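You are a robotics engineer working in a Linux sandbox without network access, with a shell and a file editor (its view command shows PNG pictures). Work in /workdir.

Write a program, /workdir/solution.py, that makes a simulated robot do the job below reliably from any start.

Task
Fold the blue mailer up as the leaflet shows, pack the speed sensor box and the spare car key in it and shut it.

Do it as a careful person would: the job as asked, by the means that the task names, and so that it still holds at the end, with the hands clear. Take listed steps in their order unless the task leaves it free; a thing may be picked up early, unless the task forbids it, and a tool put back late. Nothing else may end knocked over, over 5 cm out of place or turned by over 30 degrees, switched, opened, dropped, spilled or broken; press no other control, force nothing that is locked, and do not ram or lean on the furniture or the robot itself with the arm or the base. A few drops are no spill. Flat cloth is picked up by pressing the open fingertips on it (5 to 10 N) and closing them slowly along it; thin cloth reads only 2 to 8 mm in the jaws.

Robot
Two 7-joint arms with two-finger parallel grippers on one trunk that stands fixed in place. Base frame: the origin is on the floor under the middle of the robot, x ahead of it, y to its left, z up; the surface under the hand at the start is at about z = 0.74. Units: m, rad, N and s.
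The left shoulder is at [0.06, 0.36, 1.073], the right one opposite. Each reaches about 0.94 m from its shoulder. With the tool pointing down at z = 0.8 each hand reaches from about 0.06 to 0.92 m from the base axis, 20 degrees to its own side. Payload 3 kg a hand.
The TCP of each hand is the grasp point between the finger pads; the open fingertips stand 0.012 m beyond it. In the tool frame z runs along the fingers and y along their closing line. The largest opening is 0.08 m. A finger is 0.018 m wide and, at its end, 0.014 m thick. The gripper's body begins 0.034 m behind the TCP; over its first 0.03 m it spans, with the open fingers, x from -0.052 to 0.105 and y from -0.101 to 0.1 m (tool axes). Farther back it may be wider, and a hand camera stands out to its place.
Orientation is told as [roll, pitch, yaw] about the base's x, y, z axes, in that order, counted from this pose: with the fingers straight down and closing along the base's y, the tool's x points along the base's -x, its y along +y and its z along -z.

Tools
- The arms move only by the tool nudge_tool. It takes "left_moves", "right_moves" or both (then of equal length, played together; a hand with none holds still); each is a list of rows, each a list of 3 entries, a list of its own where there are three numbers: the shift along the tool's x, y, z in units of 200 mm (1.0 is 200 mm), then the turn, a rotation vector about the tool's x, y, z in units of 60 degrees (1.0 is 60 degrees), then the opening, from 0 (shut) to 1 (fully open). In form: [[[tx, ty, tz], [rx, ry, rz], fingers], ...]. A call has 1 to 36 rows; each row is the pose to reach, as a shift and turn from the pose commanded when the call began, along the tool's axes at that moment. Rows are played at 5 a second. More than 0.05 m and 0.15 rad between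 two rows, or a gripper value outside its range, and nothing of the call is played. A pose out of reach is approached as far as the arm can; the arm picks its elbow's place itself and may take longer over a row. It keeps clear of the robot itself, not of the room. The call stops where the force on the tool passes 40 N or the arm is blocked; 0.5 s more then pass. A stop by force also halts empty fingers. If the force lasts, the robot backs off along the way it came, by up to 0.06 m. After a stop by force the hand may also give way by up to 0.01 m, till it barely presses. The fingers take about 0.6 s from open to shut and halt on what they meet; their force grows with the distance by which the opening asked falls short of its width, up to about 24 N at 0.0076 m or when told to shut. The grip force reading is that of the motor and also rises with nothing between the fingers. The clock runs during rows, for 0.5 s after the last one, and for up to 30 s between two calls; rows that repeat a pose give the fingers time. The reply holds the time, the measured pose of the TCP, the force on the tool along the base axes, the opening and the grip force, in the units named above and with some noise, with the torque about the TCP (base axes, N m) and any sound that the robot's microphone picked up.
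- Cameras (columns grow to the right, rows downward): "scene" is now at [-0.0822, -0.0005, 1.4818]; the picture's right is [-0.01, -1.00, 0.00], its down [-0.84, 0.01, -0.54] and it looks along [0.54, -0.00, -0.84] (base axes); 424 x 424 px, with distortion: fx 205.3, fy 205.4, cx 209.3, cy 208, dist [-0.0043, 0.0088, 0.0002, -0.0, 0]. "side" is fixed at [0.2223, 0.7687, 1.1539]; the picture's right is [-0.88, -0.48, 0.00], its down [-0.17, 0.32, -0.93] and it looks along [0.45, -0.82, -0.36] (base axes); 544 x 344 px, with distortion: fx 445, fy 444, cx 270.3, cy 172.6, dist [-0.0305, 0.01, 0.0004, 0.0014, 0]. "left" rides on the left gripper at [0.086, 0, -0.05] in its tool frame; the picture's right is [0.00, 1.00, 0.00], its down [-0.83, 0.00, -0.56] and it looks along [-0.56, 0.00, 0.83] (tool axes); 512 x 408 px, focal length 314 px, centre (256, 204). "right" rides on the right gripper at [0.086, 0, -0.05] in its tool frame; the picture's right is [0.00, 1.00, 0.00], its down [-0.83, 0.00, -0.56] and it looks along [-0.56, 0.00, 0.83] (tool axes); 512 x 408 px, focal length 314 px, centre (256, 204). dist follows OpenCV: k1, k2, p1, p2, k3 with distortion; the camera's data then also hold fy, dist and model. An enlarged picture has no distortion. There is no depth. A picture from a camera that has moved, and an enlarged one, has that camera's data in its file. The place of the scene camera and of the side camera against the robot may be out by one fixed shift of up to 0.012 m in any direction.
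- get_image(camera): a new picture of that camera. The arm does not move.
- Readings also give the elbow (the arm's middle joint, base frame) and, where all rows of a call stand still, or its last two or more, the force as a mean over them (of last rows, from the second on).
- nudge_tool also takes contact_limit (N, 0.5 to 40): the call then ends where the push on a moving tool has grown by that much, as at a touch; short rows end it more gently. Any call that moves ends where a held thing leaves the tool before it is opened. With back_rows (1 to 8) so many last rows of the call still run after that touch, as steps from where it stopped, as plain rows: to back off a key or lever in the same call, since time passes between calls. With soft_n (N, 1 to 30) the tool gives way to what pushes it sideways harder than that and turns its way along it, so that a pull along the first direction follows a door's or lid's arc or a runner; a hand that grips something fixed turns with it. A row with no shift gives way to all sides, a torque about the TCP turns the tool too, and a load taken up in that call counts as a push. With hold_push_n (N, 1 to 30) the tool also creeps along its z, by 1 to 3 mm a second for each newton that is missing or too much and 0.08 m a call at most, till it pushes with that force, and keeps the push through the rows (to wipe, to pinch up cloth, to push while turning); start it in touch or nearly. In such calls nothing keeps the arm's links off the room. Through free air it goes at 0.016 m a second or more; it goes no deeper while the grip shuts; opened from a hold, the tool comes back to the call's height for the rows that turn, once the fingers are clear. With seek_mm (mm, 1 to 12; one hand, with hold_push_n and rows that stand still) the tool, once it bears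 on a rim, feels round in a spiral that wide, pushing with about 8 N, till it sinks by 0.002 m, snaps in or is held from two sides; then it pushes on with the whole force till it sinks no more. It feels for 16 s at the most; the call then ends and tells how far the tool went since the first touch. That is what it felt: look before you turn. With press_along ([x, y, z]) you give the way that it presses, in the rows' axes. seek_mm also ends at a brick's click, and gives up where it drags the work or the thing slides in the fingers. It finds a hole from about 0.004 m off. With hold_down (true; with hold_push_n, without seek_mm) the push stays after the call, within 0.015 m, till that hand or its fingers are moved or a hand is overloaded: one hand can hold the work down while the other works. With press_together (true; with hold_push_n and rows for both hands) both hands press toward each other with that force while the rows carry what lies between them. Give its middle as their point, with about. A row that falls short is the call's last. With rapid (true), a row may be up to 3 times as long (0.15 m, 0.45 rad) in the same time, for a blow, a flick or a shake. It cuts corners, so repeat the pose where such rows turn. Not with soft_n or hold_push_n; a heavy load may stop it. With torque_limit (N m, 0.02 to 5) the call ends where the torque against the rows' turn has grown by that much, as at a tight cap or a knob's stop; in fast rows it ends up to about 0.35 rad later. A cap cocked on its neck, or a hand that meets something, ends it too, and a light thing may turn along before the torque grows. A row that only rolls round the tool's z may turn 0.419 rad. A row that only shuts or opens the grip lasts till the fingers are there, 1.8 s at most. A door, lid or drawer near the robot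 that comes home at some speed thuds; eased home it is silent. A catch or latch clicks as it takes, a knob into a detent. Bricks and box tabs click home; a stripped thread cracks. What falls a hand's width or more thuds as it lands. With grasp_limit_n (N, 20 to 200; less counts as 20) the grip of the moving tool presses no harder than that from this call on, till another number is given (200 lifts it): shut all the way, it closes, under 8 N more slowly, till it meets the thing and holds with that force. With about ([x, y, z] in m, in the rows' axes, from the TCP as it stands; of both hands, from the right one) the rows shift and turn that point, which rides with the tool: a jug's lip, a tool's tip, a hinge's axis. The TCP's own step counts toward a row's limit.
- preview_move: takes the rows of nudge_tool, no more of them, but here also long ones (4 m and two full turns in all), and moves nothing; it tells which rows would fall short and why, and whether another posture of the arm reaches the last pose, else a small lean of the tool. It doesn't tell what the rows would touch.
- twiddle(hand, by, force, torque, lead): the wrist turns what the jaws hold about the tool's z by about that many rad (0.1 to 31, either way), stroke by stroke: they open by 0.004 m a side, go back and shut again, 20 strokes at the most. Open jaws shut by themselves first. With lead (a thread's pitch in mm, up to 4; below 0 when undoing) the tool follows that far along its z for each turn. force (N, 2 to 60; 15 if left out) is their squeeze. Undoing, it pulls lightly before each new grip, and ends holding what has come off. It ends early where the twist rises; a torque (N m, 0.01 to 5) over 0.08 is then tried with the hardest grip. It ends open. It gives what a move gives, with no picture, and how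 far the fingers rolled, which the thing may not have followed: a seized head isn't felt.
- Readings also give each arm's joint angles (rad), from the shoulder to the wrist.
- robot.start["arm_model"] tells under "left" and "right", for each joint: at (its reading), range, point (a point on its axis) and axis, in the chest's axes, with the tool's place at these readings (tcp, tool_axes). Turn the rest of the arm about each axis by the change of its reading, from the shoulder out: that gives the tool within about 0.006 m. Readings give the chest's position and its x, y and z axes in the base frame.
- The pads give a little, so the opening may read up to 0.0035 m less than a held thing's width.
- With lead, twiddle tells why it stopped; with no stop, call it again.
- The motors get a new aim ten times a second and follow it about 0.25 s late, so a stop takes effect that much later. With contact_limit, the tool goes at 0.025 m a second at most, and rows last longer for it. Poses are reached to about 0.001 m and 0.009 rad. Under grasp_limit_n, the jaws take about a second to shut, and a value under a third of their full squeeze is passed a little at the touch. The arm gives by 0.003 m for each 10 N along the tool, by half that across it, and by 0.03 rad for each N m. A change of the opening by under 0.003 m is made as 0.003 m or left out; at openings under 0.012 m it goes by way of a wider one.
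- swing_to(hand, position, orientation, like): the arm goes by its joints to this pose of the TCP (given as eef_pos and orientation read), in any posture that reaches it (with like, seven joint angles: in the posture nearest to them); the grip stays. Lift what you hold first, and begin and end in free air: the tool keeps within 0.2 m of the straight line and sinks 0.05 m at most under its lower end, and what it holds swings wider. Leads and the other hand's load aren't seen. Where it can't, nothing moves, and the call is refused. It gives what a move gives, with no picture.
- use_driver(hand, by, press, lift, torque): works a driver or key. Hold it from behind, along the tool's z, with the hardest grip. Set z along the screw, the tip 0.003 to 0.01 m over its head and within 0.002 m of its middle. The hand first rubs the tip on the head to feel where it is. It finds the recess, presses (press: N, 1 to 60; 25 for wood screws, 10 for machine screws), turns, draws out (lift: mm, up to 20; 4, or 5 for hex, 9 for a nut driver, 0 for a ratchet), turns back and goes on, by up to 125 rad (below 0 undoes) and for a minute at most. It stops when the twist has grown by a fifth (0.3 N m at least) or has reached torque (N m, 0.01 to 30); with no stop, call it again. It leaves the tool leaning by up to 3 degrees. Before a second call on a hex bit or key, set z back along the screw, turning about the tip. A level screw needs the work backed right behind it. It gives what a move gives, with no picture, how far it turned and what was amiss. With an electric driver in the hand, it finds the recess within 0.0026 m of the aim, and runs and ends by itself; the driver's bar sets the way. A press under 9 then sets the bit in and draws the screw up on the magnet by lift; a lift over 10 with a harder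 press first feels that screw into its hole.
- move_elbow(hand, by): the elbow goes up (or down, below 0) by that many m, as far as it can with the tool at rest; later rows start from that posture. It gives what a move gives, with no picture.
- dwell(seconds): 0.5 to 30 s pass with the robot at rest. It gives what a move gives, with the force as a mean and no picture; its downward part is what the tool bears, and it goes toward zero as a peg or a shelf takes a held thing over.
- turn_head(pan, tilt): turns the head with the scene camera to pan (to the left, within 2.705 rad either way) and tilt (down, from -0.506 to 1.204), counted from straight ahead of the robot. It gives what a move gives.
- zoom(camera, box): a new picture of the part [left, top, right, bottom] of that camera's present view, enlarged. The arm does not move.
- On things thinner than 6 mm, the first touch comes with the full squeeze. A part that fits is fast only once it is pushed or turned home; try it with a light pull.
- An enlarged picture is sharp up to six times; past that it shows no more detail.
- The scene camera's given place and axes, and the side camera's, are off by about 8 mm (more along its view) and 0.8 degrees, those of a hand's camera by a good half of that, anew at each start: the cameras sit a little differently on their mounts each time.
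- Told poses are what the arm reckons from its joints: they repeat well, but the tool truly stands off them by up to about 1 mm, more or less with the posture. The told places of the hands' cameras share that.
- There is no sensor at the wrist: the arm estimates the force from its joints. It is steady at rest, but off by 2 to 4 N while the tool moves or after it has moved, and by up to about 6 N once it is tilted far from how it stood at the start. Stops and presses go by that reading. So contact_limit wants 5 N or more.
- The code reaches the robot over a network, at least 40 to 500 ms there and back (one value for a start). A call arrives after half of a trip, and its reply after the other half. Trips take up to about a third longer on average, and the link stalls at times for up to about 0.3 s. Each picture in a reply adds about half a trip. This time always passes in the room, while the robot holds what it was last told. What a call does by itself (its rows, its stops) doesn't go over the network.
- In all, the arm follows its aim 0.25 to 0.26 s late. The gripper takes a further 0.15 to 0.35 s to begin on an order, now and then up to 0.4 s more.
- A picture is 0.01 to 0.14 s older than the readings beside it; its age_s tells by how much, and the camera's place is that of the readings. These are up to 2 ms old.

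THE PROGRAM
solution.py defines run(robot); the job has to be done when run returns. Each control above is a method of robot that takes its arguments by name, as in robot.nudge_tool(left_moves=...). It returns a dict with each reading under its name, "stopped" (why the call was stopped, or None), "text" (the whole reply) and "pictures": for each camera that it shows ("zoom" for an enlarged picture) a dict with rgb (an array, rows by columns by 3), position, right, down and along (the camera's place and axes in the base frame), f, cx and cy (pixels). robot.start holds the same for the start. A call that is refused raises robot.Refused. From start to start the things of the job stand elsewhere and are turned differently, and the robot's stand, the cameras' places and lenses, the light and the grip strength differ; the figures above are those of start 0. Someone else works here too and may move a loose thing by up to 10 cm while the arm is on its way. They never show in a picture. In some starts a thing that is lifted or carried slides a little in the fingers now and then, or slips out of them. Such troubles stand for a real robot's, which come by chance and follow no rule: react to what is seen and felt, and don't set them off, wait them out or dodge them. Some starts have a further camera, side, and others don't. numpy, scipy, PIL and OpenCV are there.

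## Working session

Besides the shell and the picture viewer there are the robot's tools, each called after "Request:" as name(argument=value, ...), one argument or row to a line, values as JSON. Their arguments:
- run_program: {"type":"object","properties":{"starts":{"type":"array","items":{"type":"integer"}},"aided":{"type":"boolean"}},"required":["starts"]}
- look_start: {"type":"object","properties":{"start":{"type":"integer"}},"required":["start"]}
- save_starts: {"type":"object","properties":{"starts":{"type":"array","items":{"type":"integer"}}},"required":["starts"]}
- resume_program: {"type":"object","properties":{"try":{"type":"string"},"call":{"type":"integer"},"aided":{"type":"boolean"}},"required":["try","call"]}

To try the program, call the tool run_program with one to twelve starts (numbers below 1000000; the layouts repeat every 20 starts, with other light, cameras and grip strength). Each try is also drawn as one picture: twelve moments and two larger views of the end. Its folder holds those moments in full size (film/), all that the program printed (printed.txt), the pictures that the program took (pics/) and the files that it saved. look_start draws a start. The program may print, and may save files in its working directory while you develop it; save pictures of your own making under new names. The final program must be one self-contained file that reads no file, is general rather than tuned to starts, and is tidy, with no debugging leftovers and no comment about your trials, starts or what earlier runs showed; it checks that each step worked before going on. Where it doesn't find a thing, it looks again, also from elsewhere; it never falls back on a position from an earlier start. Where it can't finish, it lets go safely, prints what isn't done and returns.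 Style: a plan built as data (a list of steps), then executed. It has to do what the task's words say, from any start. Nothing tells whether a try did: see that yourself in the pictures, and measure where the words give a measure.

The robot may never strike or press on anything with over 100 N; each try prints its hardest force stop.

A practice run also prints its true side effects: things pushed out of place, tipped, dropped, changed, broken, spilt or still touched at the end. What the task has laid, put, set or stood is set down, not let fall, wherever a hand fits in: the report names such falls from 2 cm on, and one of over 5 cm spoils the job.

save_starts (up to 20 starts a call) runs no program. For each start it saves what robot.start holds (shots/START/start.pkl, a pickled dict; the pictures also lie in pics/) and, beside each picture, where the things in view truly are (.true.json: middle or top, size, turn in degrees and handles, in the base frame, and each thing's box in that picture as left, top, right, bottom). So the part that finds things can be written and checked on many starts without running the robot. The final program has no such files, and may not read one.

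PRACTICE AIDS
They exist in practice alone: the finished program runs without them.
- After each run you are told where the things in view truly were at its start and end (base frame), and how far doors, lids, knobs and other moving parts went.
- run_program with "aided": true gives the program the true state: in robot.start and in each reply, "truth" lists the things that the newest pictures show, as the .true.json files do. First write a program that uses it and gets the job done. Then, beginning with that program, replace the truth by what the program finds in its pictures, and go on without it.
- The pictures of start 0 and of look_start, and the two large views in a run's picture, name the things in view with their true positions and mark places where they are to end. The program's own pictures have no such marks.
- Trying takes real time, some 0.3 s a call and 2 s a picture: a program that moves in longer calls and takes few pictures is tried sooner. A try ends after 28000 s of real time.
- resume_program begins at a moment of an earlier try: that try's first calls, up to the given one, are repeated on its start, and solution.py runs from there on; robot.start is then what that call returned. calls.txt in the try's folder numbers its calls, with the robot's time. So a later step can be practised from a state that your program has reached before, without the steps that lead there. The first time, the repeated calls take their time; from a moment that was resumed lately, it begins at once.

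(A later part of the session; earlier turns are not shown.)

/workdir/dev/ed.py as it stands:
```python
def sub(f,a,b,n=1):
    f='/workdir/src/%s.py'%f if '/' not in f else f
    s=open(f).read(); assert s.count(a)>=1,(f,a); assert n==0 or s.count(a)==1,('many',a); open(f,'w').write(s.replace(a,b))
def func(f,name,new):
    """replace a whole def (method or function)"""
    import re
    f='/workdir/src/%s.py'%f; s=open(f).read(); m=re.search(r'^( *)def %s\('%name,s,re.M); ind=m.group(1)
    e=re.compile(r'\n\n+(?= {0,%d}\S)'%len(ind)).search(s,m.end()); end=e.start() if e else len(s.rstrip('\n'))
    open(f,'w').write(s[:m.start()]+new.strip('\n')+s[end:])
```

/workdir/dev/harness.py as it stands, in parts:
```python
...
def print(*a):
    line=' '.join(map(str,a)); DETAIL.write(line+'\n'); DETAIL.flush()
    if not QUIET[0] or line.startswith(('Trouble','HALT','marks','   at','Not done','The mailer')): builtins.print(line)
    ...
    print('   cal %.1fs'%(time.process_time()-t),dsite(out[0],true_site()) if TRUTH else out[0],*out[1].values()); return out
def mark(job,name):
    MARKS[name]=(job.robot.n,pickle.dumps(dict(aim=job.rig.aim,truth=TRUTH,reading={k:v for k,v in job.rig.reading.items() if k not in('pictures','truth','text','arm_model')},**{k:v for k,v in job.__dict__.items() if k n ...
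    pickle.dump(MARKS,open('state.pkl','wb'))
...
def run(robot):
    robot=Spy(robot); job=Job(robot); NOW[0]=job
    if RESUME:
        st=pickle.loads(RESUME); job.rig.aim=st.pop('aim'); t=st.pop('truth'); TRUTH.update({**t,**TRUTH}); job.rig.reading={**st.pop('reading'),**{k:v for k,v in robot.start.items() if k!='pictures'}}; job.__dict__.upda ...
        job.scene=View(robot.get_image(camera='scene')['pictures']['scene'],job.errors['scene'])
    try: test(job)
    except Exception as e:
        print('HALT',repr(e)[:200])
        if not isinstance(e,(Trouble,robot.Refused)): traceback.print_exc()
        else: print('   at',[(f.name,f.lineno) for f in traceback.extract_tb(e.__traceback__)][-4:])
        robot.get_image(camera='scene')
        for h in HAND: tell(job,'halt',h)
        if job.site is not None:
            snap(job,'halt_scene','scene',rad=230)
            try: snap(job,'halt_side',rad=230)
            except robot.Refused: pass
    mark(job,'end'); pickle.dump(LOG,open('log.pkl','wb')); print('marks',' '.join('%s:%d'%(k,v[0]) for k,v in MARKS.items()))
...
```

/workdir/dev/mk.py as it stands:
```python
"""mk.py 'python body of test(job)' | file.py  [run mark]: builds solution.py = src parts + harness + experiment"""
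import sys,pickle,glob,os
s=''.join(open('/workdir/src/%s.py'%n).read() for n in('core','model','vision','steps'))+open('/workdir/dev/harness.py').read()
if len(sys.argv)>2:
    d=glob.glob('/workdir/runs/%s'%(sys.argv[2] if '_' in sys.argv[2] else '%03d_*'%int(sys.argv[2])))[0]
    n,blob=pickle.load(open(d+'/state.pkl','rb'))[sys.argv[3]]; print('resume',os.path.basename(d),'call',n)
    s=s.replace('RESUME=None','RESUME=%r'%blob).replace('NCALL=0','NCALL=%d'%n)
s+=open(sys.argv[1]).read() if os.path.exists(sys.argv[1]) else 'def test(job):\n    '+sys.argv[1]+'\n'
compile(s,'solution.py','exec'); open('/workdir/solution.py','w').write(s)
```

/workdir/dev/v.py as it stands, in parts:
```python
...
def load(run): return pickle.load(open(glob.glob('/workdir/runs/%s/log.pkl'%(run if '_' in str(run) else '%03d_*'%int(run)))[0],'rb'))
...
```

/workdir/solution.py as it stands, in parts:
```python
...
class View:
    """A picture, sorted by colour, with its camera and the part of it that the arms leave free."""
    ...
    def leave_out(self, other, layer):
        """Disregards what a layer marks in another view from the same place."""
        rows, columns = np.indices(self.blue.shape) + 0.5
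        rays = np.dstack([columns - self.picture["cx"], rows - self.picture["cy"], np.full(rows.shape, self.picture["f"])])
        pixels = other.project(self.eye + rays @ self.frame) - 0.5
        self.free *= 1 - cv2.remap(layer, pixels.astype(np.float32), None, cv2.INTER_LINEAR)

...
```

Request:
run_program(
  starts=[9,11,3,4],
  aided=true,
)

```text
start 9: the program crashed; ended at 41 s after 23 calls; force stops 0; side effects: none; picture: runs/072_start9/film.png
truly, at the start (base frame, m): blue mailer middle [0.644, -0.092, 0.741], turned 101.0 degrees; speed sensor box middle [0.712, 0.174, 0.75], turned -17.0 degrees; blue mailer inside top [0.64, -0.093, 0.743], turned 101.0 degrees; spare car key middle [0.68, -0.361, 0.748], turned -32.0 degrees; blue mailer right inner wall middle [0.609, 0.09, 0.741], turned to -0.0 degrees (shut 90.0, open 0.0); blue mailer left lid wing middle [0.503, -0.22, 0.741], turned to 0.0 degrees (shut 90.0, open 0.0); blue mailer right wall top middle [0.615, 0.058, 0.741], turned to -0.0 degrees (shut 90.0, open 0.0); blue mailer right front ear middle [0.703, 0.029, 0.741], turned to -0.0 degrees (shut 90.0, open 0.0); blue mailer right outer wall middle [0.622, 0.025, 0.741], turned to -0.0 degrees (shut 90.0, open 0.0); blue mailer tuck flap middle [0.409, -0.137, 0.741], turned to -0.0 degrees (shut 90.0, open 0.0); blue mailer left back ear middle [0.585, -0.213, 0.741], turned to 0.0 degrees (shut 90.0, open 0.0); blue mailer lid middle [0.484, -0.122, 0.741], turned to -0.0 degrees (shut 90.0, open 0.0); blue mailer right back ear middle [0.545, -0.002, 0.741], turned to 0.0 degrees (shut 90.0, open 0.0); blue mailer back wall middle [0.563, -0.107, 0.741], turned to -0.0 degrees (shut 90.0, open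 0.0); blue mailer left inner wall middle [0.679, -0.275, 0.741], turned to -0.0 degrees (shut 90.0, open 0.0); blue mailer left wall top middle [0.673, -0.242, 0.741], turned to -0.0 degrees (shut 90.0, open 0.0)
truly, at the end (base frame, m): blue mailer middle [0.644, -0.092, 0.741], turned 101.0 degrees; speed sensor box middle [0.712, 0.174, 0.75], turned -17.0 degrees; blue mailer inside top [0.64, -0.093, 0.743], turned 101.0 degrees; spare car key middle [0.68, -0.361, 0.748], turned -32.0 degrees
truly, parts that move: blue mailer right inner wall turns from 90 (shut) to 0 (open) degrees: -0 at the start, -0 to -0 on the way, -0 at the end; blue mailer left lid wing turns from 90 (shut) to 0 (open) degrees: 0 at the start, 0 to 0 on the way, 0 at the end; blue mailer right wall top turns from 90 (shut) to 0 (open) degrees: -0 at the start, -0 to -0 on the way, -0 at the end; blue mailer right front ear turns from 90 (shut) to 0 (open) degrees: -0 at the start, -0 to -0 on the way, -0 at the end; blue mailer right outer wall turns from 90 (shut) to 0 (open) degrees: -0 at the start, -0 to -0 on the way, -0 at the end; blue mailer tuck flap turns from 90 (shut) to 0 (open) degrees: -0 at the start, -0 to -0 on the way, -0 at the end; blue mailer left back ear turns from 90 (shut) to 0 (open) degrees: 0 at the start, 0 to 0 on the way, 0 at the end; blue mailer lid turns from 90 (shut) to 0 (open) degrees: -0 at the start, -0 to -0 on the way, -0 at the end
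HALT PicklingError("Can't pickle <class '<run_path>.View'>: import of module '<run_path>' failed")
Traceback (most recent call last):
  File "solution.py", line 1366, in run
    try: test(job)
         ~~~~^^^^^
  File "solution.py", line 1419, in test
    QUIET[0]=True; steps(job,0,20)
                   ~~~~~^^^^^^^^^^
  File "solution.py", line 1355, in steps
    mark(job,str(i)); NOW[1]=i
    ~~~~^^^^^^^^^^^^
  File "solution.py", line 1351, in mark
    MARKS[name]=(job.robot.n,pickle.dumps(dict(aim=job.rig.aim,truth=TRUTH,reading={k:v for k,v in job.rig.reading.items() if k not in('pictures','truth','text','arm_model')},**{k:v for k,v in job.__dict__.items() if k not in('rig','robot','scene')})))
                             ~~~~~~~~~~~~^^^^^^^^^^^^^^^^^^^^^^^^^^^^^^^^^^^^^^^^^^^^^^^^^^^^^^^^^^^^^^^^^^^^^^^^^^^^^^^^^^^^^^^^^^^^^^^^^^^^^^^^^^^^^^^^^^^^^^^^^^^^^^^^^^^^^^^^^^^^^^^^^^^^^^^^^^^^^^^^^^^^^^^^^^^^^^^^^^^^^^^^^^^^^^^^^^^^^^^^^^^^^^^^^^
_pickle.PicklingError: Can't pickle <class '<run_path>.View'>: import of module '<run_path>' failed
Traceback (most recent call last):
  File "solution.py", line 1377, in run
    mark(job,'end'); pickle.dump(LOG,open('log.pkl','wb')); print('marks',' '.join('%s:%d'%(k,v[0]) for k,v in MARKS.items()))
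    ~~~~^^^^^^^^^^^
  File "solution.py", line 1351, in mark
    MARKS[name]=(job.robot.n,pickle.dumps(dict(aim=job.rig.aim,truth=TRUTH,reading={k:v for k,v in job.rig.reading.items() if k not in('pictures','truth','text','arm_model')},**{k:v for k,v in job.__dict__.items() if k not in('rig','robot','scene')})))
                             ~~~~~~~~~~~~^^^^^^^^^^^^^^^^^^^^^^^^^^^^^^^^^^^^^^^^^^^^^^^^^^^^^^^^^^^^^^^^^^^^^^^^^^^^^^^^^^^^^^^^^^^^^^^^^^^^^^^^^^^^^^^^^^^^^^^^^^^^^^^^^^^^^^^^^^^^^^^^^^^^^^^^^^^^^^^^^^^^^^^^^^^^^^^^^^^^^^^^^^^^^^^^^^^^^^^^^^^^^^^^^^
_pickle.PicklingError: Can't pickle <class '<run_path>.View'>: import of module '<run_path>' failed

start 11: the program crashed; ended at 38 s after 23 calls; force stops 0; side effects: none; picture: runs/072_start11/film.png
truly, at the start (base frame, m): blue mailer middle [0.661, 0.151, 0.741], turned -151.0 degrees; speed sensor box middle [0.617, 0.32, 0.75], turned -169.0 degrees; blue mailer inside top [0.663, 0.148, 0.743], turned -151.0 degrees; spare car key middle [0.633, -0.133, 0.748], turned 80.0 degrees; blue mailer front wall middle [0.622, 0.223, 0.741], turned to 0.0 degrees (shut 90.0, open 0.0); blue mailer right front ear middle [0.528, 0.17, 0.741], turned to -0.0 degrees (shut 90.0, open 0.0); blue mailer left front ear middle [0.716, 0.274, 0.741], turned to -0.0 degrees (shut 90.0, open 0.0); blue mailer right outer wall middle [0.557, 0.094, 0.741], turned to -0.0 degrees (shut 90.0, open 0.0); blue mailer right lid wing middle [0.653, -0.039, 0.741], turned to 0.0 degrees (shut 90.0, open 0.0); blue mailer left outer wall middle [0.765, 0.209, 0.741], turned to -0.0 degrees (shut 90.0, open 0.0); blue mailer right wall top middle [0.527, 0.077, 0.741], turned to -0.0 degrees (shut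 90.0, open 0.0); blue mailer tuck flap middle [0.776, -0.058, 0.741], turned to -0.0 degrees (shut 90.0, open 0.0); blue mailer left wall top middle [0.795, 0.225, 0.741], turned to -0.0 degrees (shut 90.0, open 0.0); blue mailer lid middle [0.739, 0.009, 0.741], turned to -0.0 degrees (shut 90.0, open 0.0); blue mailer right inner wall middle [0.498, 0.061, 0.741], turned to -0.0 degrees (shut 90.0, open 0.0); blue mailer right back ear middle [0.606, 0.029, 0.741], turned to 0.0 degrees (shut 90.0, open 0.0)
truly, at the end (base frame, m): blue mailer middle [0.661, 0.151, 0.741], turned -151.0 degrees; speed sensor box middle [0.617, 0.32, 0.75], turned -169.0 degrees; blue mailer inside top [0.663, 0.148, 0.743], turned -151.0 degrees; spare car key middle [0.633, -0.133, 0.748], turned 80.0 degrees
truly, parts that move: blue mailer front wall turns from 90 (shut) to 0 (open) degrees: 0 at the start, 0 to 0 on the way, 0 at the end; blue mailer right front ear turns from 90 (shut) to 0 (open) degrees: -0 at the start, -0 to -0 on the way, -0 at the end; blue mailer left front ear turns from 90 (shut) to 0 (open) degrees: -0 at the start, -0 to -0 on the way, -0 at the end; blue mailer right outer wall turns from 90 (shut) to 0 (open) degrees: -0 at the start, -0 to -0 on the way, -0 at the end; blue mailer right lid wing turns from 90 (shut) to 0 (open) degrees: 0 at the start, 0 to 0 on the way, 0 at the end; blue mailer left outer wall turns from 90 (shut) to 0 (open) degrees: -0 at the start, -0 to -0 on the way, -0 at the end; blue mailer right wall top turns from 90 (shut) to 0 (open) degrees: -0 at the start, -0 to -0 on the way, -0 at the end; blue mailer tuck flap turns from 90 (shut) to 0 (open) degrees: -0 at the start, -0 to -0 on the way, -0 at the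 end
HALT PicklingError("Can't pickle <class '<run_path>.View'>: import of module '<run_path>' failed")
Traceback (most recent call last):
  File "solution.py", line 1366, in run
    try: test(job)
         ~~~~^^^^^
  File "solution.py", line 1419, in test
    QUIET[0]=True; steps(job,0,20)
                   ~~~~~^^^^^^^^^^
  File "solution.py", line 1355, in steps
    mark(job,str(i)); NOW[1]=i
    ~~~~^^^^^^^^^^^^
  File "solution.py", line 1351, in mark
    MARKS[name]=(job.robot.n,pickle.dumps(dict(aim=job.rig.aim,truth=TRUTH,reading={k:v for k,v in job.rig.reading.items() if k not in('pictures','truth','text','arm_model')},**{k:v for k,v in job.__dict__.items() if k not in('rig','robot','scene')})))
                             ~~~~~~~~~~~~^^^^^^^^^^^^^^^^^^^^^^^^^^^^^^^^^^^^^^^^^^^^^^^^^^^^^^^^^^^^^^^^^^^^^^^^^^^^^^^^^^^^^^^^^^^^^^^^^^^^^^^^^^^^^^^^^^^^^^^^^^^^^^^^^^^^^^^^^^^^^^^^^^^^^^^^^^^^^^^^^^^^^^^^^^^^^^^^^^^^^^^^^^^^^^^^^^^^^^^^^^^^^^^^^^
_pickle.PicklingError: Can't pickle <class '<run_path>.View'>: import of module '<run_path>' failed
Traceback (most recent call last):
  File "solution.py", line 1377, in run
    mark(job,'end'); pickle.dump(LOG,open('log.pkl','wb')); print('marks',' '.join('%s:%d'%(k,v[0]) for k,v in MARKS.items()))
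    ~~~~^^^^^^^^^^^
  File "solution.py", line 1351, in mark
    MARKS[name]=(job.robot.n,pickle.dumps(dict(aim=job.rig.aim,truth=TRUTH,reading={k:v for k,v in job.rig.reading.items() if k not in('pictures','truth','text','arm_model')},**{k:v for k,v in job.__dict__.items() if k not in('rig','robot','scene')})))
                             ~~~~~~~~~~~~^^^^^^^^^^^^^^^^^^^^^^^^^^^^^^^^^^^^^^^^^^^^^^^^^^^^^^^^^^^^^^^^^^^^^^^^^^^^^^^^^^^^^^^^^^^^^^^^^^^^^^^^^^^^^^^^^^^^^^^^^^^^^^^^^^^^^^^^^^^^^^^^^^^^^^^^^^^^^^^^^^^^^^^^^^^^^^^^^^^^^^^^^^^^^^^^^^^^^^^^^^^^^^^^^^
_pickle.PicklingError: Can't pickle <class '<run_path>.View'>: import of module '<run_path>' failed

start 3: the program crashed; ended at 38 s after 23 calls; force stops 0; side effects: none; picture: runs/072_start3/film.png
truly, at the start (base frame, m): blue mailer middle [0.593, 0.055, 0.741], turned -91.0 degrees; speed sensor box middle [0.495, 0.365, 0.75], turned 70.0 degrees; blue mailer inside top [0.597, 0.055, 0.743], turned -91.0 degrees; spare car key middle [0.528, -0.232, 0.748], turned -64.0 degrees; blue mailer right inner wall middle [0.591, -0.131, 0.741], turned to -0.0 degrees (shut 90.0, open 0.0); blue mailer right wall top middle [0.591, -0.098, 0.741], turned to -0.0 degrees (shut 90.0, open 0.0); blue mailer right front ear middle [0.511, -0.052, 0.741], turned to -0.0 degrees (shut 90.0, open 0.0); blue mailer right outer wall middle [0.592, -0.064, 0.741], turned to -0.0 degrees (shut 90.0, open 0.0); blue mailer right back ear middle [0.672, -0.053, 0.741], turned to 0.0 degrees (shut 90.0, open 0.0); blue mailer left inner wall middle [0.594, 0.241, 0.741], turned to -0.0 degrees (shut 90.0, open 0.0); blue mailer left wall top middle [0.594, 0.208, 0.741], turned to -0.0 degrees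 (shut 90.0, open 0.0); blue mailer front wall middle [0.511, 0.056, 0.741], turned to 0.0 degrees (shut 90.0, open 0.0); blue mailer left outer wall middle [0.594, 0.174, 0.741], turned to -0.0 degrees (shut 90.0, open 0.0); blue mailer left front ear middle [0.513, 0.163, 0.741], turned to -0.0 degrees (shut 90.0, open 0.0); blue mailer right lid wing middle [0.754, -0.046, 0.741], turned to 0.0 degrees (shut 90.0, open 0.0); blue mailer left back ear middle [0.674, 0.162, 0.741], turned to 0.0 degrees (shut 90.0, open 0.0)
truly, at the end (base frame, m): blue mailer middle [0.593, 0.055, 0.741], turned -91.0 degrees; speed sensor box middle [0.495, 0.365, 0.75], turned 70.0 degrees; blue mailer inside top [0.597, 0.055, 0.743], turned -91.0 degrees; spare car key middle [0.528, -0.232, 0.748], turned -64.0 degrees
truly, parts that move: blue mailer right inner wall turns from 90 (shut) to 0 (open) degrees: -0 at the start, -0 to -0 on the way, -0 at the end; blue mailer right wall top turns from 90 (shut) to 0 (open) degrees: -0 at the start, -0 to -0 on the way, -0 at the end; blue mailer right front ear turns from 90 (shut) to 0 (open) degrees: -0 at the start, -0 to -0 on the way, -0 at the end; blue mailer right outer wall turns from 90 (shut) to 0 (open) degrees: -0 at the start, -0 to -0 on the way, -0 at the end; blue mailer right back ear turns from 90 (shut) to 0 (open) degrees: 0 at the start, 0 to 0 on the way, 0 at the end; blue mailer left inner wall turns from 90 (shut) to 0 (open) degrees: -0 at the start, -0 to -0 on the way, -0 at the end; blue mailer left wall top turns from 90 (shut) to 0 (open) degrees: -0 at the start, -0 to -0 on the way, -0 at the end; blue mailer front wall turns from 90 (shut) to 0 (open) degrees: 0 at the start, 0 to 0 on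 the way, 0 at the end
HALT PicklingError("Can't pickle <class '<run_path>.View'>: import of module '<run_path>' failed")
Traceback (most recent call last):
  File "solution.py", line 1366, in run
    try: test(job)
         ~~~~^^^^^
  File "solution.py", line 1419, in test
    QUIET[0]=True; steps(job,0,20)
                   ~~~~~^^^^^^^^^^
  File "solution.py", line 1355, in steps
    mark(job,str(i)); NOW[1]=i
    ~~~~^^^^^^^^^^^^
  File "solution.py", line 1351, in mark
    MARKS[name]=(job.robot.n,pickle.dumps(dict(aim=job.rig.aim,truth=TRUTH,reading={k:v for k,v in job.rig.reading.items() if k not in('pictures','truth','text','arm_model')},**{k:v for k,v in job.__dict__.items() if k not in('rig','robot','scene')})))
                             ~~~~~~~~~~~~^^^^^^^^^^^^^^^^^^^^^^^^^^^^^^^^^^^^^^^^^^^^^^^^^^^^^^^^^^^^^^^^^^^^^^^^^^^^^^^^^^^^^^^^^^^^^^^^^^^^^^^^^^^^^^^^^^^^^^^^^^^^^^^^^^^^^^^^^^^^^^^^^^^^^^^^^^^^^^^^^^^^^^^^^^^^^^^^^^^^^^^^^^^^^^^^^^^^^^^^^^^^^^^^^^
_pickle.PicklingError: Can't pickle <class '<run_path>.View'>: import of module '<run_path>' failed
Traceback (most recent call last):
  File "solution.py", line 1377, in run
    mark(job,'end'); pickle.dump(LOG,open('log.pkl','wb')); print('marks',' '.join('%s:%d'%(k,v[0]) for k,v in MARKS.items()))
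    ~~~~^^^^^^^^^^^
  File "solution.py", line 1351, in mark
    MARKS[name]=(job.robot.n,pickle.dumps(dict(aim=job.rig.aim,truth=TRUTH,reading={k:v for k,v in job.rig.reading.items() if k not in('pictures','truth','text','arm_model')},**{k:v for k,v in job.__dict__.items() if k not in('rig','robot','scene')})))
                             ~~~~~~~~~~~~^^^^^^^^^^^^^^^^^^^^^^^^^^^^^^^^^^^^^^^^^^^^^^^^^^^^^^^^^^^^^^^^^^^^^^^^^^^^^^^^^^^^^^^^^^^^^^^^^^^^^^^^^^^^^^^^^^^^^^^^^^^^^^^^^^^^^^^^^^^^^^^^^^^^^^^^^^^^^^^^^^^^^^^^^^^^^^^^^^^^^^^^^^^^^^^^^^^^^^^^^^^^^^^^^^
_pickle.PicklingError: Can't pickle <class '<run_path>.View'>: import of module '<run_path>' failed

start 4: the program crashed; ended at 41 s after 23 calls; force stops 0; side effects: none; picture: runs/072_start4/film.png
truly, at the start (base frame, m): blue mailer middle [0.632, -0.071, 0.741], turned -115.0 degrees; speed sensor box middle [0.601, 0.309, 0.75], turned 49.0 degrees; blue mailer inside top [0.635, -0.073, 0.743], turned -115.0 degrees; spare car key middle [0.645, -0.322, 0.748], turned -160.0 degrees; blue mailer right inner wall middle [0.554, -0.24, 0.741], turned to -0.0 degrees (shut 90.0, open 0.0); blue mailer right wall top middle [0.568, -0.21, 0.741], turned to -0.0 degrees (shut 90.0, open 0.0); blue mailer right front ear middle [0.514, -0.135, 0.741], turned to -0.0 degrees (shut 90.0, open 0.0); blue mailer left inner wall middle [0.71, 0.097, 0.741], turned to -0.0 degrees (shut 90.0, open 0.0); blue mailer right outer wall middle [0.582, -0.179, 0.741], turned to -0.0 degrees (shut 90.0, open 0.0); blue mailer left wall top middle [0.696, 0.068, 0.741], turned to -0.0 degrees (shut 90.0, open 0.0); blue mailer left front ear middle [0.604, 0.06, 0.741], turned to -0.0 degrees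 (shut 90.0, open 0.0); blue mailer left outer wall middle [0.682, 0.037, 0.741], turned to -0.0 degrees (shut 90.0, open 0.0); blue mailer right back ear middle [0.66, -0.203, 0.741], turned to 0.0 degrees (shut 90.0, open 0.0); blue mailer front wall middle [0.558, -0.037, 0.741], turned to 0.0 degrees (shut 90.0, open 0.0); blue mailer left back ear middle [0.75, -0.007, 0.741], turned to 0.0 degrees (shut 90.0, open 0.0); blue mailer right lid wing middle [0.738, -0.23, 0.741], turned to 0.0 degrees (shut 90.0, open 0.0)
truly, at the end (base frame, m): blue mailer middle [0.632, -0.071, 0.741], turned -115.0 degrees; speed sensor box middle [0.601, 0.309, 0.75], turned 49.0 degrees; blue mailer inside top [0.635, -0.073, 0.743], turned -115.0 degrees; spare car key middle [0.645, -0.322, 0.748], turned -160.0 degrees
truly, parts that move: blue mailer right inner wall turns from 90 (shut) to 0 (open) degrees: -0 at the start, -0 to -0 on the way, -0 at the end; blue mailer right wall top turns from 90 (shut) to 0 (open) degrees: -0 at the start, -0 to -0 on the way, -0 at the end; blue mailer right front ear turns from 90 (shut) to 0 (open) degrees: -0 at the start, -0 to -0 on the way, -0 at the end; blue mailer left inner wall turns from 90 (shut) to 0 (open) degrees: -0 at the start, -0 to -0 on the way, -0 at the end; blue mailer right outer wall turns from 90 (shut) to 0 (open) degrees: -0 at the start, -0 to -0 on the way, -0 at the end; blue mailer left wall top turns from 90 (shut) to 0 (open) degrees: -0 at the start, -0 to -0 on the way, -0 at the end; blue mailer left front ear turns from 90 (shut) to 0 (open) degrees: -0 at the start, -0 to -0 on the way, -0 at the end; blue mailer left outer wall turns from 90 (shut) to 0 (open) degrees: -0 at the start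, -0 to -0 on the way, -0 at the end
HALT PicklingError("Can't pickle <class '<run_path>.View'>: import of module '<run_path>' failed")
Traceback (most recent call last):
  File "solution.py", line 1366, in run
    try: test(job)
         ~~~~^^^^^
  File "solution.py", line 1419, in test
    QUIET[0]=True; steps(job,0,20)
                   ~~~~~^^^^^^^^^^
  File "solution.py", line 1355, in steps
    mark(job,str(i)); NOW[1]=i
    ~~~~^^^^^^^^^^^^
  File "solution.py", line 1351, in mark
    MARKS[name]=(job.robot.n,pickle.dumps(dict(aim=job.rig.aim,truth=TRUTH,reading={k:v for k,v in job.rig.reading.items() if k not in('pictures','truth','text','arm_model')},**{k:v for k,v in job.__dict__.items() if k not in('rig','robot','scene')})))
                             ~~~~~~~~~~~~^^^^^^^^^^^^^^^^^^^^^^^^^^^^^^^^^^^^^^^^^^^^^^^^^^^^^^^^^^^^^^^^^^^^^^^^^^^^^^^^^^^^^^^^^^^^^^^^^^^^^^^^^^^^^^^^^^^^^^^^^^^^^^^^^^^^^^^^^^^^^^^^^^^^^^^^^^^^^^^^^^^^^^^^^^^^^^^^^^^^^^^^^^^^^^^^^^^^^^^^^^^^^^^^^^
_pickle.PicklingError: Can't pickle <class '<run_path>.View'>: import of module '<run_path>' failed
Traceback (most recent call last):
  File "solution.py", line 1377, in run
    mark(job,'end'); pickle.dump(LOG,open('log.pkl','wb')); print('marks',' '.join('%s:%d'%(k,v[0]) for k,v in MARKS.items()))
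    ~~~~^^^^^^^^^^^
  File "solution.py", line 1351, in mark
    MARKS[name]=(job.robot.n,pickle.dumps(dict(aim=job.rig.aim,truth=TRUTH,reading={k:v for k,v in job.rig.reading.items() if k not in('pictures','truth','text','arm_model')},**{k:v for k,v in job.__dict__.items() if k not in('rig','robot','scene')})))
                             ~~~~~~~~~~~~^^^^^^^^^^^^^^^^^^^^^^^^^^^^^^^^^^^^^^^^^^^^^^^^^^^^^^^^^^^^^^^^^^^^^^^^^^^^^^^^^^^^^^^^^^^^^^^^^^^^^^^^^^^^^^^^^^^^^^^^^^^^^^^^^^^^^^^^^^^^^^^^^^^^^^^^^^^^^^^^^^^^^^^^^^^^^^^^^^^^^^^^^^^^^^^^^^^^^^^^^^^^^^^^^^
_pickle.PicklingError: Can't pickle <class '<run_path>.View'>: import of module '<run_path>' failed
```

```bash
cd /workdir && python3 - <<'E'
exec(open('/workdir/dev/ed.py').read())
import re
p='/workdir/dev/harness.py'; s=open(p).read()
s=s.replace("""def mark(job,name):
    MARKS[name]=(job.robot.n,pickle.dumps(dict(aim=job.rig.aim,""","""def packdrop(b):
    return b and (b[0].eye,b[0].frame,{k:b[0].picture[k] for k in('f','cx','cy')},cv2.imencode('.png',np.uint8(255*b[1]))[1])
def unpackdrop(b):
    if not b: return None
    v=View.__new__(View); v.eye,v.frame,v.picture=b[:3]; return v,np.float32(cv2.imdecode(b[3],0))/255
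def mark(job,name):
    MARKS[name]=(job.robot.n,pickle.dumps(dict(backdrop=packdrop(job.backdrop),aim=job.rig.aim,""")
s=s.replace("if k not in('rig','robot','scene')})))","if k not in('rig','robot','scene','backdrop') and (k!='load' or not v)})))")
s=s.replace("job.__dict__.update(st)\n","job.__dict__.update(st); job.backdrop=unpackdrop(st.get('backdrop'))\n")
open(p,'w').write(s)
E
python3 dev/mk.py 'QUIET[0]=True; steps(job,0,20)'
mkdir -p /tmp/t && cd /tmp/t && python3 - <<'E'
import runpy,pickle,types,numpy as np
g=runpy.run_path('/workdir/solution.py')
st=pickle.load(open('/workdir/shots/9/start.pkl','rb'))
R=types.SimpleNamespace(start=st,Refused=RuntimeError)
spy=g['Spy'](R); job=g['Job'](spy); 
G=g['mark'].__globals__; G['NOW'][0]=job
v=g['View'](st['pictures']['scene']); job.backdrop=(v,g['other_blue'](v,np.array([644,-92,191.])))
g['mark'](job,'a'); b=pickle.loads(G['MARKS']['a'][1]); print(len(G['MARKS']['a'][1]), b.keys())
u=g['unpackdrop'](b['backdrop']); v.leave_out(*u); print(v.free.mean())
E
```

```text
3489 dict_keys(['backdrop', 'aim', 'truth', 'reading', 'errors', 'edge', 'site', 'folds', 'locked', 'anchor', 'held', 'load'])
0.9850369
```

Request:
run_program(
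  starts=[9,11,3,4],
  aided=true,
)

```text
start 9: the program ran to its end; ended at 744 s after 299 calls; force stops 0; side effects: speed sensor box was let fall 3 cm into its place; picture: runs/073_start9/film.png
truly, at the start (base frame, m): blue mailer middle [0.644, -0.092, 0.741], turned 101.0 degrees; speed sensor box middle [0.712, 0.174, 0.75], turned -17.0 degrees; blue mailer inside top [0.64, -0.093, 0.743], turned 101.0 degrees; spare car key middle [0.68, -0.361, 0.748], turned -32.0 degrees; blue mailer right inner wall middle [0.609, 0.09, 0.741], turned to -0.0 degrees (shut 90.0, open 0.0); blue mailer left lid wing middle [0.503, -0.22, 0.741], turned to 0.0 degrees (shut 90.0, open 0.0); blue mailer right wall top middle [0.615, 0.058, 0.741], turned to -0.0 degrees (shut 90.0, open 0.0); blue mailer right front ear middle [0.703, 0.029, 0.741], turned to -0.0 degrees (shut 90.0, open 0.0); blue mailer right outer wall middle [0.622, 0.025, 0.741], turned to -0.0 degrees (shut 90.0, open 0.0); blue mailer tuck flap middle [0.409, -0.137, 0.741], turned to -0.0 degrees (shut 90.0, open 0.0); blue mailer left back ear middle [0.585, -0.213, 0.741], turned to 0.0 degrees (shut 90.0, open 0.0); blue mailer lid middle [0.484, -0.122, 0.741], turned to -0.0 degrees (shut 90.0, open 0.0); blue mailer right back ear middle [0.545, -0.002, 0.741], turned to 0.0 degrees (shut 90.0, open 0.0); blue mailer back wall middle [0.563, -0.107, 0.741], turned to -0.0 degrees (shut 90.0, open 0.0); blue mailer left inner wall middle [0.679, -0.275, 0.741], turned to -0.0 degrees (shut 90.0, open 0.0); blue mailer left wall top middle [0.673, -0.242, 0.741], turned to -0.0 degrees (shut 90.0, open 0.0)
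truly, at the end (base frame, m): blue mailer middle [0.598, 0.002, 0.741], turned -87.0 degrees; speed sensor box middle [0.626, -0.006, 0.753], turned -87.0 degrees; blue mailer inside top [0.602, 0.003, 0.743], turned -87.0 degrees; spare car key middle [0.572, 0.001, 0.751], turned 93.0 degrees; blue mailer left wall top middle [0.593, 0.088, 0.803], turned to 79.9 degrees (shut 90.0, open 0.0); blue mailer right wall top middle [0.602, -0.083, 0.803], turned to 85.2 degrees (shut 90.0, open 0.0); blue mailer left outer wall middle [0.593, 0.091, 0.772], turned to 89.6 degrees (shut 90.0, open 0.0); blue mailer left front ear middle [0.564, 0.086, 0.771], turned to 89.5 degrees (shut 90.0, open 0.0); blue mailer right outer wall middle [0.602, -0.086, 0.772], turned to 89.6 degrees (shut 90.0, open 0.0); blue mailer right front ear middle [0.573, -0.084, 0.771], turned to 89.4 degrees (shut 90.0, open 0.0); blue mailer left inner wall middle [0.593, 0.084, 0.774], turned to 99.3 degrees (shut 90.0, open 0.0); blue mailer left back ear middle [0.621, 0.089, 0.77], turned to 89.5 degrees (shut 90.0, open 0.0); blue mailer left lid wing middle [0.595, 0.079, 0.778], turned to 92.2 degrees (shut 90.0, open 0.0); blue mailer right inner wall middle [0.602, -0.079, 0.773], turned to 94.1 degrees (shut 90.0, open 0.0); blue mailer right lid wing middle [0.603, -0.073, 0.778], turned to 94.5 degrees (shut 90.0, open 0.0); blue mailer right back ear middle [0.63, -0.081, 0.77], turned to 89.5 degrees (shut 90.0, open 0.0)
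truly, parts that move: blue mailer right inner wall turns from 90 (shut) to 0 (open) degrees: -0 at the start, -0 to 108.6 on the way, 94.1 at the end; blue mailer left lid wing turns from 90 (shut) to 0 (open) degrees: 0 at the start, -1 to 160 on the way, 92.2 at the end; blue mailer right wall top turns from 90 (shut) to 0 (open) degrees: -0 at the start, -0.2 to 98.4 on the way, 85.2 at the end; blue mailer right front ear turns from 90 (shut) to 0 (open) degrees: -0 at the start, -0 to 160.6 on the way, 89.4 at the end; blue mailer right outer wall turns from 90 (shut) to 0 (open) degrees: -0 at the start, -0.1 to 90.3 on the way, 89.6 at the end; blue mailer tuck flap turns from 90 (shut) to 0 (open) degrees: -0 at the start, -0 to 104.2 on the way, 88.1 at the end; blue mailer left back ear turns from 90 (shut) to 0 (open) degrees: 0 at the start, -33.2 to 151.4 on the way, 89.5 at the end; blue mailer lid turns from 90 (shut) to 0 (open) degrees: -0 at the start, -3.9 to 91.5 on the way, 91.5 at the end
marks 0:0 1:18 2:30 3:42 4:62 5:78 6:94 7:107 8:115 9:124 10:141 11:145 12:163 13:190 14:213 15:230 16:248 17:259 18:273 19:279 end:299

start 11: the program ran to its end; ended at 695 s after 312 calls; force stops 1, the hardest at 40 N; side effects: speed sensor box was let fall 3 cm into its place; picture: runs/073_start11/film.png
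truly, at the start (base frame, m): blue mailer middle [0.661, 0.151, 0.741], turned -151.0 degrees; speed sensor box middle [0.617, 0.32, 0.75], turned -169.0 degrees; blue mailer inside top [0.663, 0.148, 0.743], turned -151.0 degrees; spare car key middle [0.633, -0.133, 0.748], turned 80.0 degrees; blue mailer front wall middle [0.622, 0.223, 0.741], turned to 0.0 degrees (shut 90.0, open 0.0); blue mailer right front ear middle [0.528, 0.17, 0.741], turned to -0.0 degrees (shut 90.0, open 0.0); blue mailer left front ear middle [0.716, 0.274, 0.741], turned to -0.0 degrees (shut 90.0, open 0.0); blue mailer right outer wall middle [0.557, 0.094, 0.741], turned to -0.0 degrees (shut 90.0, open 0.0); blue mailer right lid wing middle [0.653, -0.039, 0.741], turned to 0.0 degrees (shut 90.0, open 0.0); blue mailer left outer wall middle [0.765, 0.209, 0.741], turned to -0.0 degrees (shut 90.0, open 0.0); blue mailer right wall top middle [0.527, 0.077, 0.741], turned to -0.0 degrees (shut 90.0, open 0.0); blue mailer tuck flap middle [0.776, -0.058, 0.741], turned to -0.0 degrees (shut 90.0, open 0.0); blue mailer left wall top middle [0.795, 0.225, 0.741], turned to -0.0 degrees (shut 90.0, open 0.0); blue mailer lid middle [0.739, 0.009, 0.741], turned to -0.0 degrees (shut 90.0, open 0.0); blue mailer right inner wall middle [0.498, 0.061, 0.741], turned to -0.0 degrees (shut 90.0, open 0.0); blue mailer right back ear middle [0.606, 0.029, 0.741], turned to 0.0 degrees (shut 90.0, open 0.0)
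truly, at the end (base frame, m): blue mailer middle [0.602, -0.001, 0.741], turned -88.0 degrees; speed sensor box middle [0.631, -0.013, 0.753], turned 91.0 degrees; blue mailer inside top [0.606, -0.001, 0.743], turned -88.0 degrees; spare car key middle [0.579, -0.003, 0.751], turned 91.0 degrees; blue mailer left wall top middle [0.599, 0.084, 0.803], turned to 84.7 degrees (shut 90.0, open 0.0); blue mailer right wall top middle [0.605, -0.086, 0.803], turned to 79.7 degrees (shut 90.0, open 0.0); blue mailer right front ear middle [0.576, -0.087, 0.771], turned to 89.5 degrees (shut 90.0, open 0.0); blue mailer left front ear middle [0.57, 0.083, 0.771], turned to 89.4 degrees (shut 90.0, open 0.0); blue mailer left outer wall middle [0.599, 0.087, 0.772], turned to 89.6 degrees (shut 90.0, open 0.0); blue mailer right outer wall middle [0.605, -0.09, 0.772], turned to 89.6 degrees (shut 90.0, open 0.0); blue mailer left inner wall middle [0.599, 0.08, 0.773], turned to 94.6 degrees (shut 90.0, open 0.0); blue mailer right inner wall middle [0.605, -0.083, 0.774], turned to 99.5 degrees (shut 90.0, open 0.0); blue mailer left lid wing middle [0.601, 0.075, 0.778], turned to 92.3 degrees (shut 90.0, open 0.0); blue mailer right lid wing middle [0.606, -0.076, 0.778], turned to 94.9 degrees (shut 90.0, open 0.0); blue mailer left back ear middle [0.628, 0.085, 0.77], turned to 89.5 degrees (shut 90.0, open 0.0); blue mailer right back ear middle [0.633, -0.085, 0.77], turned to 89.5 degrees (shut 90.0, open 0.0)
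truly, parts that move: blue mailer front wall turns from 90 (shut) to 0 (open) degrees: 0 at the start, -2.5 to 132 on the way, 89.3 at the end; blue mailer right front ear turns from 90 (shut) to 0 (open) degrees: -0 at the start, -0 to 158.4 on the way, 89.5 at the end; blue mailer left front ear turns from 90 (shut) to 0 (open) degrees: -0 at the start, -0 to 160.2 on the way, 89.4 at the end; blue mailer right outer wall turns from 90 (shut) to 0 (open) degrees: -0 at the start, -0.3 to 89.8 on the way, 89.6 at the end; blue mailer right lid wing turns from 90 (shut) to 0 (open) degrees: 0 at the start, -0.9 to 162.9 on the way, 94.9 at the end; blue mailer left outer wall turns from 90 (shut) to 0 (open) degrees: -0 at the start, -0 to 90.3 on the way, 89.6 at the end; blue mailer right wall top turns from 90 (shut) to 0 (open) degrees: -0 at the start, -0.2 to 93 on the way, 79.7 at the end; blue mailer tuck flap turns from 90 (shut) to 0 (open) degrees: -0 at the start, -0 to 106.7 on the way, 88.1 at the end
Trouble at 'fold up the front wall': stopped in row 9 (right hand): the force on the tool passed its limit at 40 N (the readings are from after the stop); the commanded pose is now the measured one
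marks 0:0 1:18 2:30 3:42 4:54 5:70 6:111 7:124 8:132 9:141 10:158 11:162 12:178 13:203 14:226 15:243 16:261 17:272 18:286 19:292 end:312

start 3: the program ran to its end; ended at 698 s after 310 calls; force stops 0; side effects: speed sensor box was let fall 3 cm into its place; picture: runs/073_start3/film.png
truly, at the start (base frame, m): blue mailer middle [0.593, 0.055, 0.741], turned -91.0 degrees; speed sensor box middle [0.495, 0.365, 0.75], turned 70.0 degrees; blue mailer inside top [0.597, 0.055, 0.743], turned -91.0 degrees; spare car key middle [0.528, -0.232, 0.748], turned -64.0 degrees; blue mailer right inner wall middle [0.591, -0.131, 0.741], turned to -0.0 degrees (shut 90.0, open 0.0); blue mailer right wall top middle [0.591, -0.098, 0.741], turned to -0.0 degrees (shut 90.0, open 0.0); blue mailer right front ear middle [0.511, -0.052, 0.741], turned to -0.0 degrees (shut 90.0, open 0.0); blue mailer right outer wall middle [0.592, -0.064, 0.741], turned to -0.0 degrees (shut 90.0, open 0.0); blue mailer right back ear middle [0.672, -0.053, 0.741], turned to 0.0 degrees (shut 90.0, open 0.0); blue mailer left inner wall middle [0.594, 0.241, 0.741], turned to -0.0 degrees (shut 90.0, open 0.0); blue mailer left wall top middle [0.594, 0.208, 0.741], turned to -0.0 degrees (shut 90.0, open 0.0); blue mailer front wall middle [0.511, 0.056, 0.741], turned to 0.0 degrees (shut 90.0, open 0.0); blue mailer left outer wall middle [0.594, 0.174, 0.741], turned to -0.0 degrees (shut 90.0, open 0.0); blue mailer left front ear middle [0.513, 0.163, 0.741], turned to -0.0 degrees (shut 90.0, open 0.0); blue mailer right lid wing middle [0.754, -0.046, 0.741], turned to 0.0 degrees (shut 90.0, open 0.0); blue mailer left back ear middle [0.674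, 0.162, 0.741], turned to 0.0 degrees (shut 90.0, open 0.0)
truly, at the end (base frame, m): blue mailer middle [0.608, -0.001, 0.741], turned -89.0 degrees; speed sensor box middle [0.635, -0.009, 0.753], turned 91.0 degrees; blue mailer inside top [0.612, -0.001, 0.743], turned -89.0 degrees; spare car key middle [0.58, -0.001, 0.751], turned -90.0 degrees; blue mailer left wall top middle [0.607, 0.085, 0.803], turned to 81.3 degrees (shut 90.0, open 0.0); blue mailer right wall top middle [0.608, -0.086, 0.803], turned to 82.2 degrees (shut 90.0, open 0.0); blue mailer right front ear middle [0.579, -0.086, 0.771], turned to 89.4 degrees (shut 90.0, open 0.0); blue mailer left outer wall middle [0.607, 0.088, 0.772], turned to 89.6 degrees (shut 90.0, open 0.0); blue mailer right outer wall middle [0.608, -0.089, 0.772], turned to 89.6 degrees (shut 90.0, open 0.0); blue mailer left inner wall middle [0.607, 0.081, 0.774], turned to 97.9 degrees (shut 90.0, open 0.0); blue mailer right inner wall middle [0.608, -0.082, 0.774], turned to 97.0 degrees (shut 90.0, open 0.0); blue mailer left lid wing middle [0.608, 0.075, 0.778], turned to 92.2 degrees (shut 90.0, open 0.0); blue mailer right lid wing middle [0.61, -0.076, 0.778], turned to 94.8 degrees (shut 90.0, open 0.0); blue mailer right back ear middle [0.637, -0.086, 0.77], turned to 89.5 degrees (shut 90.0, open 0.0); blue mailer lid middle [0.608, -0.001, 0.8], turned to 91.5 degrees (shut 90.0, open 0.0); blue mailer front wall middle [0.556, -0.001, 0.772], turned to 89.2 degrees (shut 90.0, open 0.0)
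truly, parts that move: blue mailer right inner wall turns from 90 (shut) to 0 (open) degrees: -0 at the start, -0 to 101.3 on the way, 97 at the end; blue mailer right wall top turns from 90 (shut) to 0 (open) degrees: -0 at the start, -0.3 to 98.5 on the way, 82.2 at the end; blue mailer right front ear turns from 90 (shut) to 0 (open) degrees: -0 at the start, -0 to 158.6 on the way, 89.4 at the end; blue mailer right outer wall turns from 90 (shut) to 0 (open) degrees: -0 at the start, -0 to 90.2 on the way, 89.6 at the end; blue mailer right back ear turns from 90 (shut) to 0 (open) degrees: 0 at the start, -33.4 to 150.5 on the way, 89.5 at the end; blue mailer left inner wall turns from 90 (shut) to 0 (open) degrees: -0 at the start, -0 to 108.7 on the way, 97.9 at the end; blue mailer left wall top turns from 90 (shut) to 0 (open) degrees: -0 at the start, -0 to 98.9 on the way, 81.3 at the end; blue mailer front wall turns from 90 (shut) to 0 (open) degrees: 0 at the start, -2.5 to 132.7 on the way, 89.2 at the end
Trouble at 'pack the speed sensor box': the speed sensor box is not between the fingers
marks 0:0 1:18 2:30 3:42 4:53 5:69 6:85 7:98 8:106 9:115 10:132 11:136 12:153 13:178 14:224 15:241 16:259 17:270 18:284 19:290 end:310

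start 4: the program ran to its end; ended at 609 s after 325 calls; force stops 0; side effects: pp key was dropped, not set down; speed sensor box was let fall 3 cm into its place; spare car key was let fall 6 cm into its place; picture: runs/073_start4/film.png
truly, at the start (base frame, m): blue mailer middle [0.632, -0.071, 0.741], turned -115.0 degrees; speed sensor box middle [0.601, 0.309, 0.75], turned 49.0 degrees; blue mailer inside top [0.635, -0.073, 0.743], turned -115.0 degrees; spare car key middle [0.645, -0.322, 0.748], turned -160.0 degrees; blue mailer right inner wall middle [0.554, -0.24, 0.741], turned to -0.0 degrees (shut 90.0, open 0.0); blue mailer right wall top middle [0.568, -0.21, 0.741], turned to -0.0 degrees (shut 90.0, open 0.0); blue mailer right front ear middle [0.514, -0.135, 0.741], turned to -0.0 degrees (shut 90.0, open 0.0); blue mailer left inner wall middle [0.71, 0.097, 0.741], turned to -0.0 degrees (shut 90.0, open 0.0); blue mailer right outer wall middle [0.582, -0.179, 0.741], turned to -0.0 degrees (shut 90.0, open 0.0); blue mailer left wall top middle [0.696, 0.068, 0.741], turned to -0.0 degrees (shut 90.0, open 0.0); blue mailer left front ear middle [0.604, 0.06, 0.741], turned to -0.0 degrees (shut 90.0, open 0.0); blue mailer left outer wall middle [0.682, 0.037, 0.741], turned to -0.0 degrees (shut 90.0, open 0.0); blue mailer right back ear middle [0.66, -0.203, 0.741], turned to 0.0 degrees (shut 90.0, open 0.0); blue mailer front wall middle [0.558, -0.037, 0.741], turned to 0.0 degrees (shut 90.0, open 0.0); blue mailer left back ear middle [0.75, -0.007, 0.741], turned to 0.0 degrees (shut 90.0, open 0.0); blue mailer right lid wing middle [0.738, -0.23, 0.741], turned to 0.0 degrees (shut 90.0, open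 0.0)
truly, at the end (base frame, m): blue mailer middle [0.601, 0.004, 0.741], turned -88.0 degrees; speed sensor box middle [0.632, -0.005, 0.753], turned -88.0 degrees; blue mailer inside top [0.605, 0.004, 0.743], turned -88.0 degrees; blue mailer left lid wing middle [0.651, 0.105, 0.852], turned to -1.1 degrees (shut 90.0, open 0.0); blue mailer right lid wing middle [0.657, -0.094, 0.853], turned to -1.4 degrees (shut 90.0, open 0.0); blue mailer left wall top middle [0.599, 0.089, 0.803], turned to 81.0 degrees (shut 90.0, open 0.0); blue mailer right wall top middle [0.604, -0.081, 0.803], turned to 80.9 degrees (shut 90.0, open 0.0); blue mailer left outer wall middle [0.599, 0.092, 0.772], turned to 89.6 degrees (shut 90.0, open 0.0); blue mailer left inner wall middle [0.599, 0.085, 0.774], turned to 98.2 degrees (shut 90.0, open 0.0); blue mailer right outer wall middle [0.604, -0.085, 0.772], turned to 89.6 degrees (shut 90.0, open 0.0); blue mailer left back ear middle [0.628, 0.09, 0.771], turned to 89.4 degrees (shut 90.0, open 0.0); blue mailer right inner wall middle [0.604, -0.077, 0.774], turned to 98.4 degrees (shut 90.0, open 0.0); blue mailer tuck flap middle [0.654, 0.005, 0.929], turned to 0.8 degrees (shut 90.0, open 0.0); blue mailer lid middle [0.654, 0.005, 0.852], turned to 0.0 degrees (shut 90.0, open 0.0); blue mailer front wall middle [0.55, 0.002, 0.772], turned to 89.9 degrees (shut 90.0, open 0.0); blue mailer back wall middle [0.653, 0.005, 0.772], turned to 89.5 degrees (shut 90.0, open 0.0)
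truly, parts that move: blue mailer right inner wall turns from 90 (shut) to 0 (open) degrees: -0 at the start, -0 to 107.9 on the way, 98.4 at the end; blue mailer right wall top turns from 90 (shut) to 0 (open) degrees: -0 at the start, -0.2 to 97.6 on the way, 80.9 at the end; blue mailer right front ear turns from 90 (shut) to 0 (open) degrees: -0 at the start, -0 to 161.4 on the way, 89.5 at the end; blue mailer left inner wall turns from 90 (shut) to 0 (open) degrees: -0 at the start, -0 to 102.9 on the way, 98.2 at the end; blue mailer right outer wall turns from 90 (shut) to 0 (open) degrees: -0 at the start, -0.1 to 89.8 on the way, 89.6 at the end; blue mailer left wall top turns from 90 (shut) to 0 (open) degrees: -0 at the start, -0 to 99.2 on the way, 81 at the end; blue mailer left front ear turns from 90 (shut) to 0 (open) degrees: -0 at the start, -0 to 160.1 on the way, 89.5 at the end; blue mailer left outer wall turns from 90 (shut) to 0 (open) degrees: -0 at the start, -0 to 90.3 on the way, 89.6 at the end
Trouble at 'pack the spare car key': stopped in row 11 (right hand): the held thing left the tool; the commanded pose is now the measured one
Trouble at 'pack the spare car key': the spare car key is not to be seen
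Trouble at 'pack the spare car key': the spare car key is not to be seen
Trouble at 'pack the spare car key': the spare car key is not to be seen
HALT Trouble('gave up')
   at [('run', 1371), ('test', 1424), ('steps', 1363)]
marks 0:0 1:18 2:30 3:42 4:53 5:69 6:85 7:98 8:106 9:115 10:132 11:136 12:152 13:177 14:200 15:217 end:325
```

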